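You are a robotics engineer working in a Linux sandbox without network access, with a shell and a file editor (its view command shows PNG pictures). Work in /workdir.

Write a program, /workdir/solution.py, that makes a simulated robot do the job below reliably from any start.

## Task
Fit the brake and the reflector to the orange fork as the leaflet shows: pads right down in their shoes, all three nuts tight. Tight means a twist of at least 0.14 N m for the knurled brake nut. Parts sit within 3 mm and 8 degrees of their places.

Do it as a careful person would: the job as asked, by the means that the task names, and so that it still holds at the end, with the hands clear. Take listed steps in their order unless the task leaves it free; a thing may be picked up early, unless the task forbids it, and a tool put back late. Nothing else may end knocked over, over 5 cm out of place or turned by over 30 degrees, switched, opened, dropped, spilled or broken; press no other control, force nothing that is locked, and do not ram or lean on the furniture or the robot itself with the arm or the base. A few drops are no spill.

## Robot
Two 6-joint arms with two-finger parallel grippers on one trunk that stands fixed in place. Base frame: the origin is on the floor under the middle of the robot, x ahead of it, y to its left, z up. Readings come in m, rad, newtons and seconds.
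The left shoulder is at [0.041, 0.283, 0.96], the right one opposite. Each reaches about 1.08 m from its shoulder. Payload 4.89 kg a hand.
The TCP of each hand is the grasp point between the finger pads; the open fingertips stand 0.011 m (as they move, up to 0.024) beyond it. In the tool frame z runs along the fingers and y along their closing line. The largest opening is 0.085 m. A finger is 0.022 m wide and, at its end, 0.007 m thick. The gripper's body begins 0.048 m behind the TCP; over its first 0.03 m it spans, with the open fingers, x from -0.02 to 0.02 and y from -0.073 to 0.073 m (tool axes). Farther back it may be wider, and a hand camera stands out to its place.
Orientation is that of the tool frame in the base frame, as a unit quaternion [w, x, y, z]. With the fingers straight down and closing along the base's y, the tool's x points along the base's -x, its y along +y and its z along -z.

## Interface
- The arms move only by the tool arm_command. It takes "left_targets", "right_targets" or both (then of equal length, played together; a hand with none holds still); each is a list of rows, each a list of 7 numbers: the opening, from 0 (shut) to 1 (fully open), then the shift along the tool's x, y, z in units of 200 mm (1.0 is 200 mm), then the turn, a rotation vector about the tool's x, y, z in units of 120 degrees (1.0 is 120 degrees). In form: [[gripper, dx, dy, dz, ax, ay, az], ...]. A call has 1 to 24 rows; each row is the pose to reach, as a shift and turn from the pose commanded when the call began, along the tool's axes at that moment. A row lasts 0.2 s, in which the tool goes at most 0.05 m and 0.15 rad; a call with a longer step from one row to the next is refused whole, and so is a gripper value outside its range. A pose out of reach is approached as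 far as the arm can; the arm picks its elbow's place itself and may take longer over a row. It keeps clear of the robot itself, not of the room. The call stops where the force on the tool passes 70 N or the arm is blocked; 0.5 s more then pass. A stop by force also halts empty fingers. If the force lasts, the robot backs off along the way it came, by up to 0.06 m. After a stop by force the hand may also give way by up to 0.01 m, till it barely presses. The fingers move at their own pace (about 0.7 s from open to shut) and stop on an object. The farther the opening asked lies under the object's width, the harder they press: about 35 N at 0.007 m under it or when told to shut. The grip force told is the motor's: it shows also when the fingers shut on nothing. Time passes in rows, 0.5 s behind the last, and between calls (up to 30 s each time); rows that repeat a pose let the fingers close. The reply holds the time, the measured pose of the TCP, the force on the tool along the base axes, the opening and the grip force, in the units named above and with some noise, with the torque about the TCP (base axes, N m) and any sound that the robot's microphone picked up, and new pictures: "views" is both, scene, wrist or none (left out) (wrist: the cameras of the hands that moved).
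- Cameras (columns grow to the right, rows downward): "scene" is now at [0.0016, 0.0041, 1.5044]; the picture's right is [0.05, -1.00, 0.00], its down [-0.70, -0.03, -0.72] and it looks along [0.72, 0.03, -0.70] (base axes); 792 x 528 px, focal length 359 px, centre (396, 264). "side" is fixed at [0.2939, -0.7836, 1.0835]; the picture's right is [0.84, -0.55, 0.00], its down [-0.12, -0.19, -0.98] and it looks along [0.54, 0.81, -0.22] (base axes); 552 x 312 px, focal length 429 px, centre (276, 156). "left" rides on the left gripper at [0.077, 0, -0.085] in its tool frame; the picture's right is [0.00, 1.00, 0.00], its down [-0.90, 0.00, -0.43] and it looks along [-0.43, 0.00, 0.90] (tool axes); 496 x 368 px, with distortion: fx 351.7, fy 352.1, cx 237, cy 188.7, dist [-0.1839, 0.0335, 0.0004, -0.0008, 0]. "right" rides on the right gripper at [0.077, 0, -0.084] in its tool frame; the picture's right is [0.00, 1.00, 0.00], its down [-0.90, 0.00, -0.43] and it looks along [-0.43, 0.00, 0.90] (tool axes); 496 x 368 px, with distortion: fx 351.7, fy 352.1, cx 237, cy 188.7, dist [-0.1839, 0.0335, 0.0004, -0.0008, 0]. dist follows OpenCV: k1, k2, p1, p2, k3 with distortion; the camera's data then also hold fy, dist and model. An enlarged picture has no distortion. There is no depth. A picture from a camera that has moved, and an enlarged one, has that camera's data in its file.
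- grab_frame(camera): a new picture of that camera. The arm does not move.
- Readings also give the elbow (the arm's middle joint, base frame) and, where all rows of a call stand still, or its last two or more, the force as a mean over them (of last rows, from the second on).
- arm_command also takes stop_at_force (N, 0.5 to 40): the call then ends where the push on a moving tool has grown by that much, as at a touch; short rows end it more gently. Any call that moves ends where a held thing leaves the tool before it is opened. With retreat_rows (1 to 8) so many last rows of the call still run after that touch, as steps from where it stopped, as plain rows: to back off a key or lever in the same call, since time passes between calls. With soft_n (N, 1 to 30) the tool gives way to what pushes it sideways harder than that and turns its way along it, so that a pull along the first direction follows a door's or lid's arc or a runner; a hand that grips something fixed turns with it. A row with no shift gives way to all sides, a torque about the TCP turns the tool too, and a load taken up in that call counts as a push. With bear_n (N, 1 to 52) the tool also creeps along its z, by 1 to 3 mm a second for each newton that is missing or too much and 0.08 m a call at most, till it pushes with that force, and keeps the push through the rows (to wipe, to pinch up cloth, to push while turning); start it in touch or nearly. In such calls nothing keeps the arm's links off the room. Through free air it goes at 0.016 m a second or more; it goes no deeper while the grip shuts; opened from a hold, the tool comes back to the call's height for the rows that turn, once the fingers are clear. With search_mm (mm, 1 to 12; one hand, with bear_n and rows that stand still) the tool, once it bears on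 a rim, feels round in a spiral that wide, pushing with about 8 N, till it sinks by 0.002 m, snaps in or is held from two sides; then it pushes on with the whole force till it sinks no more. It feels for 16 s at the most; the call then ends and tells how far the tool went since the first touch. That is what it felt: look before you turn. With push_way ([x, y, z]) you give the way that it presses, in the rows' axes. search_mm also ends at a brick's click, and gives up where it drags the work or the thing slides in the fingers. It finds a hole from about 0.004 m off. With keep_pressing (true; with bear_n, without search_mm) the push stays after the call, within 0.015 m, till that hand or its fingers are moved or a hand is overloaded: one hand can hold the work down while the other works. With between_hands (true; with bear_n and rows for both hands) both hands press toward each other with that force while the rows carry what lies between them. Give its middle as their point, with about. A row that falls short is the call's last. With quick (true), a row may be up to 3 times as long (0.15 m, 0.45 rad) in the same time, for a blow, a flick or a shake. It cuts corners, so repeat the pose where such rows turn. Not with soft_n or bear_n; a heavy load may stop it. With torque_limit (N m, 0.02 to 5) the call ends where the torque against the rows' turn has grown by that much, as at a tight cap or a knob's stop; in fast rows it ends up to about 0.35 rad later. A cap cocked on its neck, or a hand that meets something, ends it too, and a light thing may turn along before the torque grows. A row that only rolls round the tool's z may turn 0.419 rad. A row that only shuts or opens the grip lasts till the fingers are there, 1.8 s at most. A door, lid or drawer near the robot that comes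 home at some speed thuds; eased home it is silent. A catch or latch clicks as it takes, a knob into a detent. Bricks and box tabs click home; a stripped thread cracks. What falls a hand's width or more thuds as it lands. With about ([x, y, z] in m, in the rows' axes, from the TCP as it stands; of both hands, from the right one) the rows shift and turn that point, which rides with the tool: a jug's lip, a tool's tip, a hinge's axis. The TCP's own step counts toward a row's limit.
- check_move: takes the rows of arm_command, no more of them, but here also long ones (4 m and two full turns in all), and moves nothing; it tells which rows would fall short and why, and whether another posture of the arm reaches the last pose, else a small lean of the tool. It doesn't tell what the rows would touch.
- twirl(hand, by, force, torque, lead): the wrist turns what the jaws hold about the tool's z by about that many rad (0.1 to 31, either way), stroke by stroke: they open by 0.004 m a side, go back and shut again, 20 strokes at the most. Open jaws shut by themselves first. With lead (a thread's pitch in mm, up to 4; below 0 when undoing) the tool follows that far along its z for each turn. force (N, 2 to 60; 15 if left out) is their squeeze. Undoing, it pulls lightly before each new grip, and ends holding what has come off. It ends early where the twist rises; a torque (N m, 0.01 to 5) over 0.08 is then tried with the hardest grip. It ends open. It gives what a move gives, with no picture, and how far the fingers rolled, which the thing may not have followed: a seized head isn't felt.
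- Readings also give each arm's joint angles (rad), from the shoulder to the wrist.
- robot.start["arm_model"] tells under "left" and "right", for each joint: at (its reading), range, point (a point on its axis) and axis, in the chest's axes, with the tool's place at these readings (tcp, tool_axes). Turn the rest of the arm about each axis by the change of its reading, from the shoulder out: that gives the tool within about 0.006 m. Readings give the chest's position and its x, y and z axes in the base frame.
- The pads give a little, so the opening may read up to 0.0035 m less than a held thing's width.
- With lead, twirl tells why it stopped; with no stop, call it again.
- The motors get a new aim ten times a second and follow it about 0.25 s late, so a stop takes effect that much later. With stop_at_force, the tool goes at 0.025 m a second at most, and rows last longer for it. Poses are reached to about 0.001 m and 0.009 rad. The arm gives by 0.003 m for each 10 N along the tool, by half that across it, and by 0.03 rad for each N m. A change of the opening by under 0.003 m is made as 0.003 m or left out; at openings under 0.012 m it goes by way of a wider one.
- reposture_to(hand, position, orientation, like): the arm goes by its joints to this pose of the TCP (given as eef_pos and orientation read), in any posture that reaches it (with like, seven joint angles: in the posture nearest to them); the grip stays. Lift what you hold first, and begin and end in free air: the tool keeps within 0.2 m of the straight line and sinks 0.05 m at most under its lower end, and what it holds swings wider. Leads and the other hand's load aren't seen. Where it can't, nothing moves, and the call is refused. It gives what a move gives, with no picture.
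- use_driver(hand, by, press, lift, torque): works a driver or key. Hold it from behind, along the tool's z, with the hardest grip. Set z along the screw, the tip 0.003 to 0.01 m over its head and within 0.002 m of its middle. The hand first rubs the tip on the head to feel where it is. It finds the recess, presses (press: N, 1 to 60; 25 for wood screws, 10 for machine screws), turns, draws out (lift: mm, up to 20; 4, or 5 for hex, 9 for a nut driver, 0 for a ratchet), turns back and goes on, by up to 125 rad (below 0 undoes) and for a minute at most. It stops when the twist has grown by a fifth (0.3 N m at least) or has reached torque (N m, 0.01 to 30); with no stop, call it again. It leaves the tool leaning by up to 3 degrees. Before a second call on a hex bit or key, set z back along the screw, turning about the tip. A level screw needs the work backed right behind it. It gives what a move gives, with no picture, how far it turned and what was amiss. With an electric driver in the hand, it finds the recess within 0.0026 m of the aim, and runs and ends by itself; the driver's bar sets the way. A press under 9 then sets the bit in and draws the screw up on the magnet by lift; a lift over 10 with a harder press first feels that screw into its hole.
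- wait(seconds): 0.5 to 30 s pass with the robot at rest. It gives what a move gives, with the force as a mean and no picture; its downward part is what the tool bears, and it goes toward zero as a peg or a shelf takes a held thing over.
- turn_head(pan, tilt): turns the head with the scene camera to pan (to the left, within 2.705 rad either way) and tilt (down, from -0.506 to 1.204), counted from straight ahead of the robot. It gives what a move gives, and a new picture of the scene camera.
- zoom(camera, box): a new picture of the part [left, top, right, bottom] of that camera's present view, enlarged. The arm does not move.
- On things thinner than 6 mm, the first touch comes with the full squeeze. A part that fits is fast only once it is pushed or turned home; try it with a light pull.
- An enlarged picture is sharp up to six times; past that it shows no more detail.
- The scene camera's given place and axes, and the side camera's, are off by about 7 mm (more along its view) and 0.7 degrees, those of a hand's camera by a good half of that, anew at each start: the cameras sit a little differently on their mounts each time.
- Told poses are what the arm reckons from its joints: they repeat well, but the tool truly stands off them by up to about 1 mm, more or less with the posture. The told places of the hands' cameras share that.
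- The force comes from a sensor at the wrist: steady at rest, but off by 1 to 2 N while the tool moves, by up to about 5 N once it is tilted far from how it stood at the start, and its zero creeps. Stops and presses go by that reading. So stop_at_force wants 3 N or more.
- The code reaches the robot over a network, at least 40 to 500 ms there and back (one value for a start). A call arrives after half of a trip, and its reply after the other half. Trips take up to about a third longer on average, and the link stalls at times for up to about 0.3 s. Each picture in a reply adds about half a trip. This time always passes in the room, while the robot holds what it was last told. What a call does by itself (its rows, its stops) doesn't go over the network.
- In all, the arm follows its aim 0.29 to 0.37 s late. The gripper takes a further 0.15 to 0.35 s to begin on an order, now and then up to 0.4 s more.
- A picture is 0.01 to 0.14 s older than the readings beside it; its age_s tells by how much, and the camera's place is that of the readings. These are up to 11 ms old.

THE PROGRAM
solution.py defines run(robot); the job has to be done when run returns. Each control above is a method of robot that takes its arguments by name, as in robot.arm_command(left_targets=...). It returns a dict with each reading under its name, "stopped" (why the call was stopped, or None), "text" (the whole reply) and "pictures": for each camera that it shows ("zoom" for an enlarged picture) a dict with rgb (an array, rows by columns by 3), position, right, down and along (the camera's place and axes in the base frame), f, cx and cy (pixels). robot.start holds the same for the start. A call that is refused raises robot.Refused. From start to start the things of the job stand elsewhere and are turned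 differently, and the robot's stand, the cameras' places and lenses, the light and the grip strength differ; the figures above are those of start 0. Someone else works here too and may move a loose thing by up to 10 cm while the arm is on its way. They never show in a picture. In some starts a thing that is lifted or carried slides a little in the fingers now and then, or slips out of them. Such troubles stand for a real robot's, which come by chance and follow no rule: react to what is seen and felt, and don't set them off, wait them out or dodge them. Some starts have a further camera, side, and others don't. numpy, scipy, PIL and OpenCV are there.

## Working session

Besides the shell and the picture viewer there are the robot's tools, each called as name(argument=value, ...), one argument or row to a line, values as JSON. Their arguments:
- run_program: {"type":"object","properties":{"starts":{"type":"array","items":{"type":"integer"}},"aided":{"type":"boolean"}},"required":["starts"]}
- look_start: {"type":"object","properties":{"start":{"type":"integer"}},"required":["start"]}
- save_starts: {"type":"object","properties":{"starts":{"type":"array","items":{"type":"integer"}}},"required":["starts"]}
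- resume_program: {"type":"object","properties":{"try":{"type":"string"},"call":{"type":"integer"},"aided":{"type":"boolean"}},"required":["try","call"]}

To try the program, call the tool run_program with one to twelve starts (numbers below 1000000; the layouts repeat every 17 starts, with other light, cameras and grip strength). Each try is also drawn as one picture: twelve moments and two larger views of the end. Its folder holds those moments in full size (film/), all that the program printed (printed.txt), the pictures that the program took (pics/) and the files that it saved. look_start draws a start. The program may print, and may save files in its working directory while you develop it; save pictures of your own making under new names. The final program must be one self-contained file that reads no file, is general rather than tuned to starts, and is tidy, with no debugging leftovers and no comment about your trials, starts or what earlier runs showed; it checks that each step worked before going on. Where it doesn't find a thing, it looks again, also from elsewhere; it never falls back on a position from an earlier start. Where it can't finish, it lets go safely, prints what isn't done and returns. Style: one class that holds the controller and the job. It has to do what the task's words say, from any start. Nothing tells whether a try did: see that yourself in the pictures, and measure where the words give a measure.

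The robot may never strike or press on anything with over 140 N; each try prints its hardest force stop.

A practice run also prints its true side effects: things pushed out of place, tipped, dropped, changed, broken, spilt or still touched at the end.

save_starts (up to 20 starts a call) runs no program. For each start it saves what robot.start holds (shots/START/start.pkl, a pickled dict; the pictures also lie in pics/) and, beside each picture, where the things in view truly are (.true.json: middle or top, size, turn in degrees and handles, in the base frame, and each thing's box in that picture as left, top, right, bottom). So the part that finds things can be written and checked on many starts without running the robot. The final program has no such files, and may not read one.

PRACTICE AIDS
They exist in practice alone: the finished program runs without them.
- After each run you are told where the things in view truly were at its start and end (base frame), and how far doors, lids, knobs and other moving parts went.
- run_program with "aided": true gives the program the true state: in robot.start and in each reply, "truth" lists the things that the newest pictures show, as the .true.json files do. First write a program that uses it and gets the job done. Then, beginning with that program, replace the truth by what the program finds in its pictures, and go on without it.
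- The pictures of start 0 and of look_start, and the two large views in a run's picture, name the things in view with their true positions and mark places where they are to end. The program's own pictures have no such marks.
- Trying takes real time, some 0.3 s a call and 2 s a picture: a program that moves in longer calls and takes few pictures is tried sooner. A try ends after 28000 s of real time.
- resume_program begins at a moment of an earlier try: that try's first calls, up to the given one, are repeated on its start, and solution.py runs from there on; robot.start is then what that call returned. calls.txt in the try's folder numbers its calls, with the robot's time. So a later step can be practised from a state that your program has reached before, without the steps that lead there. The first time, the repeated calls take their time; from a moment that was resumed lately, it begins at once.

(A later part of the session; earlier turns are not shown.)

```bash
cd /workdir && ls -la . src dev runs | head -120 && wc -l src/*.py
```

```text
.:
total 112
drwxr-xr-x  9 agent agent  4096 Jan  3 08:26 .
drwxr-xr-x 22 root  root   4096 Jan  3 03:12 ..
drwxr-xr-x  3 agent agent  4096 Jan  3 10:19 dev
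drwxr-xr-x  2 agent agent  4096 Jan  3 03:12 pics
drwxr-xr-x 50 agent agent  4096 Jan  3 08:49 runs
drwxr-xr-x 19 agent agent  4096 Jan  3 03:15 shots
-rw-r--r--  1 agent agent 73316 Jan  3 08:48 solution.py
drwxr-xr-x  2 agent agent  4096 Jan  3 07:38 src
drwxr-xr-x  2 agent agent  4096 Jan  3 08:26 src_ctx3
drwxr-xr-x  3 agent agent  4096 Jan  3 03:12 start0

dev:
total 216
drwxr-xr-x 3 agent agent  4096 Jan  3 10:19 .
drwxr-xr-x 9 agent agent  4096 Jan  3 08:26 ..
drwxr-xr-x 2 agent agent  4096 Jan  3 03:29 __pycache__
-rw-r--r-- 1 agent agent  2365 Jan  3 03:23 ba.py
-rw-r--r-- 1 agent agent  5957 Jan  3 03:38 edge.py
-rw-r--r-- 1 agent agent   265 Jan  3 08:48 full.py
-rw-r--r-- 1 agent agent   558 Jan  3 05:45 go.py
-rw-r--r-- 1 agent agent  6045 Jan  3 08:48 harness.py
-rw-r--r-- 1 agent agent   716 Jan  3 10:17 heights.py
-rw-r--r-- 1 agent agent 66960 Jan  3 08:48 job.py
-rw-r--r-- 1 agent agent  2013 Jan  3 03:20 kin.py
-rwxr-xr-x 1 agent agent   369 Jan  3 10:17 lg.sh
-rw-r--r-- 1 agent agent  3887 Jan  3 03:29 lib.py
-rwxr-xr-x 1 agent agent   299 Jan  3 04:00 make.sh
-rw-r--r-- 1 agent agent  1862 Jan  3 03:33 meas.py
-rw-r--r-- 1 agent agent   757 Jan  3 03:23 mont.py
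-rw-r--r-- 1 agent agent  1458 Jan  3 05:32 off.py
-rw-r--r-- 1 agent agent  1674 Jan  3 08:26 plancheck.py
-rw-r--r-- 1 agent agent  2467 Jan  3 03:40 shapes1.py
-rw-r--r-- 1 agent agent  2727 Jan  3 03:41 shapes2.py
-rw-r--r-- 1 agent agent  1278 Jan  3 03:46 shapes3.py
-rw-r--r-- 1 agent agent   692 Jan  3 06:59 sitecheck.py
-rw-r--r-- 1 agent agent   761 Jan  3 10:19 slides.py
-rw-r--r-- 1 agent agent   544 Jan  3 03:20 t1.py
-rwxr-xr-x 1 agent agent   369 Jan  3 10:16 tr.sh
-rw-r--r-- 1 agent agent   589 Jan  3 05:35 x1.py
-rw-r--r-- 1 agent agent   784 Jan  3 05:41 x2.py
-rw-r--r-- 1 agent agent   842 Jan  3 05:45 x3.py
-rw-r--r-- 1 agent agent   859 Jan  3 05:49 x4.py
-rw-r--r-- 1 agent agent   819 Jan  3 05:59 x5.py
-rw-r--r-- 1 agent agent   617 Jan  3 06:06 x6.py
-rw-r--r-- 1 agent agent   126 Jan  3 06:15 y1.py
-rw-r--r-- 1 agent agent   378 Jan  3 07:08 y2.py
-rw-r--r-- 1 agent agent  1512 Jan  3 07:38 y3.py
-rw-r--r-- 1 agent agent   295 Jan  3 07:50 y4.py
-rw-r--r-- 1 agent agent  2597 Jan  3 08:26 y5.py

runs:
total 248
drwxr-xr-x 50 agent agent  4096 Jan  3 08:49 .
drwxr-xr-x  9 agent agent  4096 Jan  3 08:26 ..
drwxr-xr-x  4 agent agent  4096 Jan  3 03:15 002_start0
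drwxr-xr-x  4 agent agent  4096 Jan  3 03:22 003_start0
drwxr-xr-x  4 agent agent  4096 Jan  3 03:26 004_start0
drwxr-xr-x  4 agent agent  4096 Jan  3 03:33 005_start12
drwxr-xr-x  4 agent agent  4096 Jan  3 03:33 005_start14
drwxr-xr-x  4 agent agent  4096 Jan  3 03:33 005_start2
drwxr-xr-x  4 agent agent  4096 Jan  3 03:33 005_start3
drwxr-xr-x  4 agent agent  4096 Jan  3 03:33 005_start4
drwxr-xr-x  4 agent agent  4096 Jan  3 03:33 005_start5
drwxr-xr-x  4 agent agent  4096 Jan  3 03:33 005_start6
drwxr-xr-x  4 agent agent  4096 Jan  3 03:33 005_start7
drwxr-xr-x  4 agent agent  4096 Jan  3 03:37 006_start0
drwxr-xr-x  4 agent agent  4096 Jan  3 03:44 007_start0
drwxr-xr-x  4 agent agent  4096 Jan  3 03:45 008_start0
drwxr-xr-x  4 agent agent  4096 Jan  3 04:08 009_start0
drwxr-xr-x  4 agent agent  4096 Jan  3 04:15 010_start0
drwxr-xr-x  4 agent agent  4096 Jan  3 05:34 011_start0
drwxr-xr-x  4 agent agent  4096 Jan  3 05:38 012_start0
drwxr-xr-x  4 agent agent  4096 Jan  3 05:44 013_start0
drwxr-xr-x  4 agent agent  4096 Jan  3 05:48 014_start0
drwxr-xr-x  4 agent agent  4096 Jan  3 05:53 015_start0
drwxr-xr-x  4 agent agent  4096 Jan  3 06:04 016_start0
drwxr-xr-x  4 agent agent  4096 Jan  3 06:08 017_start0
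drwxr-xr-x  4 agent agent  4096 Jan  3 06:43 018_start0
drwxr-xr-x  4 agent agent  4096 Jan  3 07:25 019_start0
drwxr-xr-x  4 agent agent  4096 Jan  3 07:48 020_start0
drwxr-xr-x  4 agent agent  4096 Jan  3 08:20 021_start0
drwxr-xr-x  4 agent agent  4096 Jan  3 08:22 022_start0
drwxr-xr-x  4 agent agent  4096 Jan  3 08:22 022_start1
drwxr-xr-x  4 agent agent  4096 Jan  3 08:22 022_start2
drwxr-xr-x  4 agent agent  4096 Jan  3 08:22 022_start3
drwxr-xr-x  4 agent agent  4096 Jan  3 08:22 022_start4
drwxr-xr-x  4 agent agent  4096 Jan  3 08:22 022_start5
drwxr-xr-x  4 agent agent  4096 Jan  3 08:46 023_start0
drwxr-xr-x  4 agent agent  4096 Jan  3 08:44 023_start11
drwxr-xr-x  4 agent agent  4096 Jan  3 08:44 023_start7
drwxr-xr-x  4 agent agent 12288 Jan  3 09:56 024_start0
drwxr-xr-x  4 agent agent 12288 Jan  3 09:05 024_start1
drwxr-xr-x  4 agent agent  4096 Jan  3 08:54 024_start10
drwxr-xr-x  4 agent agent  4096 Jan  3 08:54 024_start11
drwxr-xr-x  4 agent agent  4096 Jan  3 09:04 024_start12
drwxr-xr-x  4 agent agent  4096 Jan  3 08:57 024_start16
drwxr-xr-x  4 agent agent 12288 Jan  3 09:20 024_start2
drwxr-xr-x  4 agent agent 20480 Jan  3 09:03 024_start3
drwxr-xr-x  4 agent agent  4096 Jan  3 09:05 024_start4
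drwxr-xr-x  4 agent agent  4096 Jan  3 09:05 024_start5
drwxr-xr-x  4 agent agent  4096 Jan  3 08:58 024_start6
drwxr-xr-x  4 agent agent 12288 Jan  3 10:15 024_start7

src:
total 84
drwxr-xr-x 2 agent agent  4096 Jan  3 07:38 .
drwxr-xr-x 9 agent agent  4096 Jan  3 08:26 ..
-rw-r--r-- 1 agent agent  8209 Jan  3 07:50 a_geom.py
-rw-r--r-- 1 agent agent  5405 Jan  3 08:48 b_kit.py
-rw-r--r-- 1 agent agent 11536 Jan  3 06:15 c_vision.py
-rw-r--r-- 1 agent agent 11408 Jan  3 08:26 d_control.py
-rw-r--r-- 1 agent agent 30402 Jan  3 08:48 e_job.py
  204 src/a_geom.py
  115 src/b_kit.py
  209 src/c_vision.py
  210 src/d_control.py
  547 src/e_job.py
 1285 total
```

```bash
cd /workdir && cat src/a_geom.py src/b_kit.py
```

```text
"""Fit the rim brake and the reflector to the fork in its jig.

Lengths are in mm, angles in rad, and a pose is a 4 x 4 matrix. The kit's frame
lies on the board, midway between the two brake studs, with x toward the crown.
A part's frame lies at its leading end, with z up once it is fitted.
"""
import itertools
from types import SimpleNamespace as Record

import cv2
import numpy as np
from numpy.linalg import inv, norm
from scipy.optimize import least_squares
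from scipy.spatial.transform import Rotation

HANDS = ("left", "right")
DEG = np.pi / 180
UP = np.array([0.0, 0.0, 1.0])
SHOULDERS = {"left": np.array([60, 420, 960]), "right": np.array([60, -420, 960])}


# ------------------------------------------------------------------ poses and arms

def unit(v):
    return v / np.maximum(norm(v, axis=-1, keepdims=True), 1e-12)


def twist(values):
    """Poses from rows of a shift and a rotation vector."""
    values = np.asarray(values, float)
    poses = np.broadcast_to(np.eye(4), values.shape[:-1] + (4, 4)).copy()
    poses[..., :3, :3] = Rotation.from_rotvec(values[..., 3:]).as_matrix()
    poses[..., :3, 3] = values[..., :3]
    return poses


def untwist(pose):
    return np.r_[pose[:3, 3], Rotation.from_matrix(pose[:3, :3]).as_rotvec()]


def shift(x=0.0, y=0.0, z=0.0):
    return twist([x, y, z, 0, 0, 0])


def turn(x=0.0, y=0.0, z=0.0):
    return twist([0, 0, 0, x, y, z])


def from_axes(x, y, z, origin):
    pose = np.eye(4)
    pose[:3] = np.column_stack([x, y, z, origin])
    left, _, right = np.linalg.svd(pose[:3, :3])
    pose[:3, :3] = left @ right
    return pose


def carry(pose, points):
    """Points given in a pose's frame, in the frame around it; takes a stack of poses too."""
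    return points @ np.swapaxes(pose[..., :3, :3], -1, -2) + pose[..., None, :3, 3]


def swung(axis, pose, start, end, step=0.14):
    """A pose turned round the z of `axis` in even steps from one angle to another."""
    angles = np.linspace(start, end, int(abs(end - start) / step) + 2)
    return axis @ twist(np.outer(angles, [0, 0, 0, 0, 0, 1])) @ inv(axis) @ pose


def leaning(lean, heading):
    """The tool leaning toward a heading, its closing line level and its camera on top."""
    return turn(z=heading) @ turn(y=-lean) @ turn(x=np.pi)


def wrist_joints(hand, tools):
    """Where the three joints of the wrist lie at these tool poses, from the hand back to the forearm."""
    side = 1 if hand == "right" else -1
    last = tools[..., :3, 3] - 242 * tools[..., :3, 2]
    way = last - SHOULDERS[hand]
    pan = np.arctan2(way[..., 1], way[..., 0]) - side * np.arcsin(np.minimum(1, 134 / norm(way[..., :2], axis=-1)))
    across = np.stack([-np.sin(pan), np.cos(pan), 0 * pan], -1)
    middle = last - 100 * unit(np.cross(tools[..., :3, 2], across))
    return np.stack([last, middle, middle - side * 134 * across], -2)


def posture(hand, tools):
    """The roll of the last joint at these tool poses, and the reach to spare (below 0: none)."""
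    last, middle, first = np.moveaxis(wrist_joints(hand, tools), -2, 0)
    roll = np.arctan2(((last - middle) * tools[..., :3, 1]).sum(-1), ((middle - last) * tools[..., :3, 0]).sum(-1))
    bent = abs((unit(middle - first) * tools[..., :3, 2]).sum(-1)) < 0.92
    return roll, np.where(bent, 816 - norm(first - SHOULDERS[hand], axis=-1), -1.0)


def reach(hand, tools):
    """The reach to spare, or below 0 where the last joint is too near its stop."""
    roll, spare = posture(hand, tools)
    return np.where(abs(roll) < 2.95, spare, -1.0)


# ------------------------------------------------------------------ shapes

def circle(radius, x=0.0, y=0.0, corners=32):
    angles = (np.arange(corners) + 0.5) * 2 * np.pi / corners
    return np.c_[x + radius * np.cos(angles), y + radius * np.sin(angles)]


def oblong(x0, x1, y0, y1):
    return np.array([(x0, y0), (x1, y0), (x1, y1), (x0, y1)], float)


def prism(outline, z0, z1, upper=None, axes=(0, 1, 2)):
    """A convex solid between two outlines."""
    ends = (outline, z0), (outline if upper is None else upper, z1)
    return [np.c_[np.array(flat, float), np.full(len(flat), z)][:, axes] for flat, z in ends]


def box(x0, x1, y0, y1, z0, z1):
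    return prism(oblong(x0, x1, y0, y1), z0, z1)


def rod(radius, z0, z1, x=0.0, y=0.0, tip=None):
    return prism(circle(radius, x, y), z0, z1, circle(tip or radius, x, y))


def rim(outline, z):
    """An edge in an upward face, such as the mouth of a hole."""
    return prism(outline, z, z)[:1]


def moved(pose, pieces):
    return [[carry(pose, end) for end in piece] for piece in pieces]


def make_shape(pieces, step=1.5):
    """Convex solids, and points along their edges with the two faces that meet there."""
    solids, edges = [], []
    for piece in pieces:
        low, high = piece[0], piece[-1]
        low_next, high_next, n = np.roll(low, -1, 0), np.roll(high, -1, 0), len(low)
        if len(piece) == 1:
            up = unit(np.cross(low[1] - low[0], low[2] - low[1]))
            edges += [(a, b, up, up, False, -1) for a, b in zip(low, low_next)]
            continue
        lid = np.cross(low[1] - low[0], low[2] - low[1])
        faces = unit(np.vstack([np.cross(low_next - low, high - low), lid, lid]))
        anchors, corners = np.vstack([low, low[0], high[0]]), np.vstack(piece)
        middle = corners.mean(0)
        faces *= np.sign(((anchors - middle) * faces).sum(1))[:, None]
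        for i in range(n):
            edges += [(low[i], low_next[i], faces[i], faces[n], False, len(solids)),
                      (high[i], high_next[i], faces[i], faces[n + 1], False, len(solids)),
                      (low[i], high[i], faces[i], faces[(i - 1) % n], n > 12, len(solids))]
        solids.append(Record(faces=faces, levels=(faces * anchors).sum(1), middle=middle,
                             radius=norm(corners - middle, axis=1).max()))
    start, end, face_a, face_b, smooth, owner = (np.array(column) for column in zip(*edges))
    counts = np.maximum(1, np.round(norm(end - start, axis=1) / step)).astype(int)
    edge = np.repeat(np.arange(len(start)), counts)
    part = np.concatenate([(np.arange(count) + 0.5) / count for count in counts])
    points = start[edge] + (end - start)[edge] * part[:, None]
    bare = np.ones(len(points), bool)
    for index, solid in enumerate(solids):
        bare &= np.isin(owner[edge], (index, -1)) | (outside([solid], points) > 0.1)
    edge = edge[bare]
    return Record(solids=solids, points=points[bare], along=unit(end - start)[edge],
                  face_a=face_a[edge], face_b=face_b[edge], smooth=smooth[edge])


def outside(solids, points):
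    """About how far each point lies outside the solids."""
    return np.min([(points @ solid.faces.T - solid.levels).max(-1) for solid in solids], 0)


def filling(shape, count):
    """Points spread evenly through a shape."""
    cloud = np.random.default_rng(0).uniform(shape.points.min(0), shape.points.max(0), (40 * count, 3))
    return cloud[outside(shape.solids, cloud) < 0][:count]


def hidden(solids, points, eye):
    """Which points have one of the solids between themselves and the eye."""
    covered, rays = np.zeros(len(points), bool), unit(points - eye)
    for solid in solids:
        offset = solid.middle - eye
        near = np.flatnonzero(offset @ offset - (rays @ offset) ** 2 < solid.radius ** 2)
        if len(near):
            rate = (eye - points[near]) @ solid.faces.T
            cross = (solid.levels - 0.08 - points[near] @ solid.faces.T) / np.where(rate, rate, 1e-9)
            covered[near] |= np.where(rate < 0, cross, 0).max(1).clip(0) < np.where(rate < 0, 1, cross).min(1)
    return covered


def finger_tip(gap):
    """How far the fingertips stand beyond the TCP."""
    return 24 - 13 * (max(gap - 10, 0) / 75) ** 2


def finger_boxes(gap):
    """The finger on the tool's +y side, as boxes."""
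    tip, half = finger_tip(gap), gap / 2
    return [(-11, 11, half, half + 7, tip - 38, tip), (-8, 8, half, half + 14, tip - 50, tip - 9),
            (-20, 20, half, half + 27, -50, tip - 42)]


def fingers(gap):
    finger = [box(*sides) for sides in finger_boxes(gap)]
    return make_shape(finger + moved(turn(z=np.pi), finger), 50)


# ------------------------------------------------------------------ the kit

def brake_arm(side):
    """The cradle arm has its shoe on the side +1, the clamp arm on the side -1."""
    pieces = [rod(11.5, 0, 16), rod(1.4, -3.3, 0, x=-9),
              prism([(0, -8.4), (42, -7.2), (42, 6.1), (0, 8.4)], 6.9, 16),
              prism([(42, -7.2), (102.5, 2.2), (102.5, 9.5), (42, 6.1)], 6.9, 16),
              prism(circle(3, 30, 11, 16), 4, 16.3, axes=(0, 2, 1)), box(25.6, 34.4, -13.6, -6, 6.5, 15.5),
              box(21, 39, 16.3, 19.5, -33, 16), box(21, 39, 16.3, 24.1, -35, -33),
              prism([(21, 19.5), (23.5, 19.5), (25, 24.1), (21, 24.1)], -33, 16),
              prism([(39, 19.5), (36.5, 19.5), (35, 24.1), (39, 24.1)], -33, 16),
              box(96, 107.7, 0, 11.8, 5.6, 17) if side > 0 else prism(circle(5.7, 97.6, 5.9, 6), 16, 19.8)]
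    return moved(np.diag([1, side, 1, 1]), pieces) + [rim(circle(5.1), 16)]


def pad():
    whole = [(-6, -3.93), (6, -3.93), (3.8, 3.93), (-3.8, 3.93)]
    end = [(-4.8, -3.05), (4.8, -3.05), (2.55, 3.05), (-2.55, 3.05)]
    return [prism(end, 0, 1.8, whole), prism(whole, 2, 58), prism(whole, 58.2, 60, end)]


def booster():
    angles = np.linspace(-122, 122, 25) * DEG
    spine = np.c_[29.9 + 51.7 * np.cos(angles), 50 * np.sin(angles)]
    out = 8.9 * unit(np.c_[50 * np.cos(angles), 51.7 * np.sin(angles)])
    inner, outer = spine - out, spine + out
    return ([prism([inner[i], outer[i], outer[i + 1], inner[i + 1]], 0, 5) for i in range(len(angles) - 1)]
            + [piece for y in (-42, 42) for piece in (rod(9, 0, 5, y=y), rim(circle(3.5, y=y), 5))])


def reflector():
    body = [(28, -22), (32, -26), (60, -26), (64, -22), (64, 22), (60, 26), (32, 26), (28, 22)]
    return [box(-9, 29, -9, 9, 0, 3), prism(body, 0, 8), box(30.4, 61.5, -23.5, 23.5, 8, 10.1),
            rim(circle(3.5), 3), rim(circle(2.95, 19), 3)]


def ring(radius, height):
    return [rod(radius, 0, height), rim(circle(3.95), height)]


def boss():
    return [box(-14, 12, -11, 11, -5, 0), rod(4, 0, 15.7), rod(3, 15.7, 41.2), rod(3, 41.2, 43, tip=2),
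            rim(oblong(-11, -7, -2, 2), 0)]


def crown():
    return [box(-10, 52, -9.4, 9.4, -8, 0), rod(3, 0, 11.5), rod(3, 11.5, 13, tip=2), rod(2.5, 0, 5.5, x=19)]


def rest():
    return [rod(6, 0, 42), rod(4, 42, 50), box(69, 81, -15, 15, 0, 47)]


def pocket():
    return [box(-11, 11, -8.7, 8.7, 0, 14), rim(oblong(-7, 7, -4.7, 4.7), 14)]


def tubes(radius, height, *bends):
    """Level tubes from each point of the board to the next."""
    return [moved(shift(x0, y0, height) @ turn(z=np.arctan2(y1 - y0, x1 - x0)) @ turn(y=np.pi / 2),
                  [prism(circle(radius, corners=16), 0, np.hypot(x1 - x0, y1 - y0))])[0]
            for (x0, y0), (x1, y1) in zip(bends, bends[1:])]


def make_thing(name, pieces, pose, **more):
    """Something on the board, with a thinned cloud of its points for keeping clear of it."""
    shape = make_shape(pieces)
    cloud = shape.points[np.unique(np.round(shape.points / 2), axis=0, return_index=True)[1]]
    return Record(name=name, pieces=pieces, shape=shape, pose=pose, cloud=cloud, **more)


def make_part(name, pieces, colour, home, sites, marks=((0, 0, 0),), sight=0.0, is_round=False, stands=(),
              lying=((np.eye(4), 0),)):
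    """A loose part. Each site is a point between two faces to grip, their heading, their distance and a cost.

    As it is fitted, the camera should see its marks, looking `sight` away from straight down.
    """
    part = make_thing(name, pieces, home, colour=colour, sites=sites, marks=np.array(marks, float), sight=sight,
                      is_round=is_round, stands=stands, lying=lying, fitted=False, last_seen=None)
    part.filling = filling(part.shape, 70)
    part.middle = shift(*part.filling.mean(0))
    part.size = norm(part.shape.points - part.middle[:3, 3], axis=1).max()
    return part


def make_seat(base, pose, depth, drop=0.0, push=0.0, threaded=False):
    """A place on a base, reached straight down through `depth`.

    The last `drop` of that is left to gravity, or else the part is pushed home with `push` newtons.
    """
    return Record(base=base, pose=pose, depth=depth, drop=drop, push=push, threaded=threaded)


def ground(points):
    """The height to stay above at these points of the kit's frame, allowing for clutter off the board."""
    aside, back = abs(points[..., 0]), points[..., 1]
    zones = [aside > 690, back > 150, (aside > 460) & (back > -60), (aside < 226) & (abs(back) < 70),
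             (aside < 424) & (back > -239)]
    return np.select(zones, [1000, 260, 130, 6, 0], -9)


BENCH_HEIGHT = 740
NUT_WIDTH, PITCH = 18, 1
TIGHT = 0.17  # N m: the leaflet's 0.14, and a margin for the sensor's noise
SPIN, FIRST_TURN = 7.5 * DEG, 30 * DEG
NEAR, FAR, CROWN = shift(0, -42, 66), shift(0, 42, 66), shift(135, 0, 68)
STUDS = moved(NEAR, boss()) + moved(FAR, boss()) + moved(CROWN, crown())
LEGS = [tube for side in (-1, 1) for tube in tubes(11.5, 48, *np.array(
    [(-240, 52), (70, 46), (95, 39), (113, 22), (119, 0)]) * [1, side])]
PLATE = [box(-190, 225, -68, 68, 0, 6)]
JIG = (LEGS + PLATE + tubes(19, 48, (120, 0), (150, 0)) + tubes(15, 48, (150, 0), (255, 0))
       + [box(75, 87, -7, 7, 6, 96), box(205, 219, -18, 18, 6, 66), box(202, 222, -22, 22, 6, 46)]
       + [box(-178, -150, y - 17, y + 17, 6, 67) for y in (-51, 51)])
```

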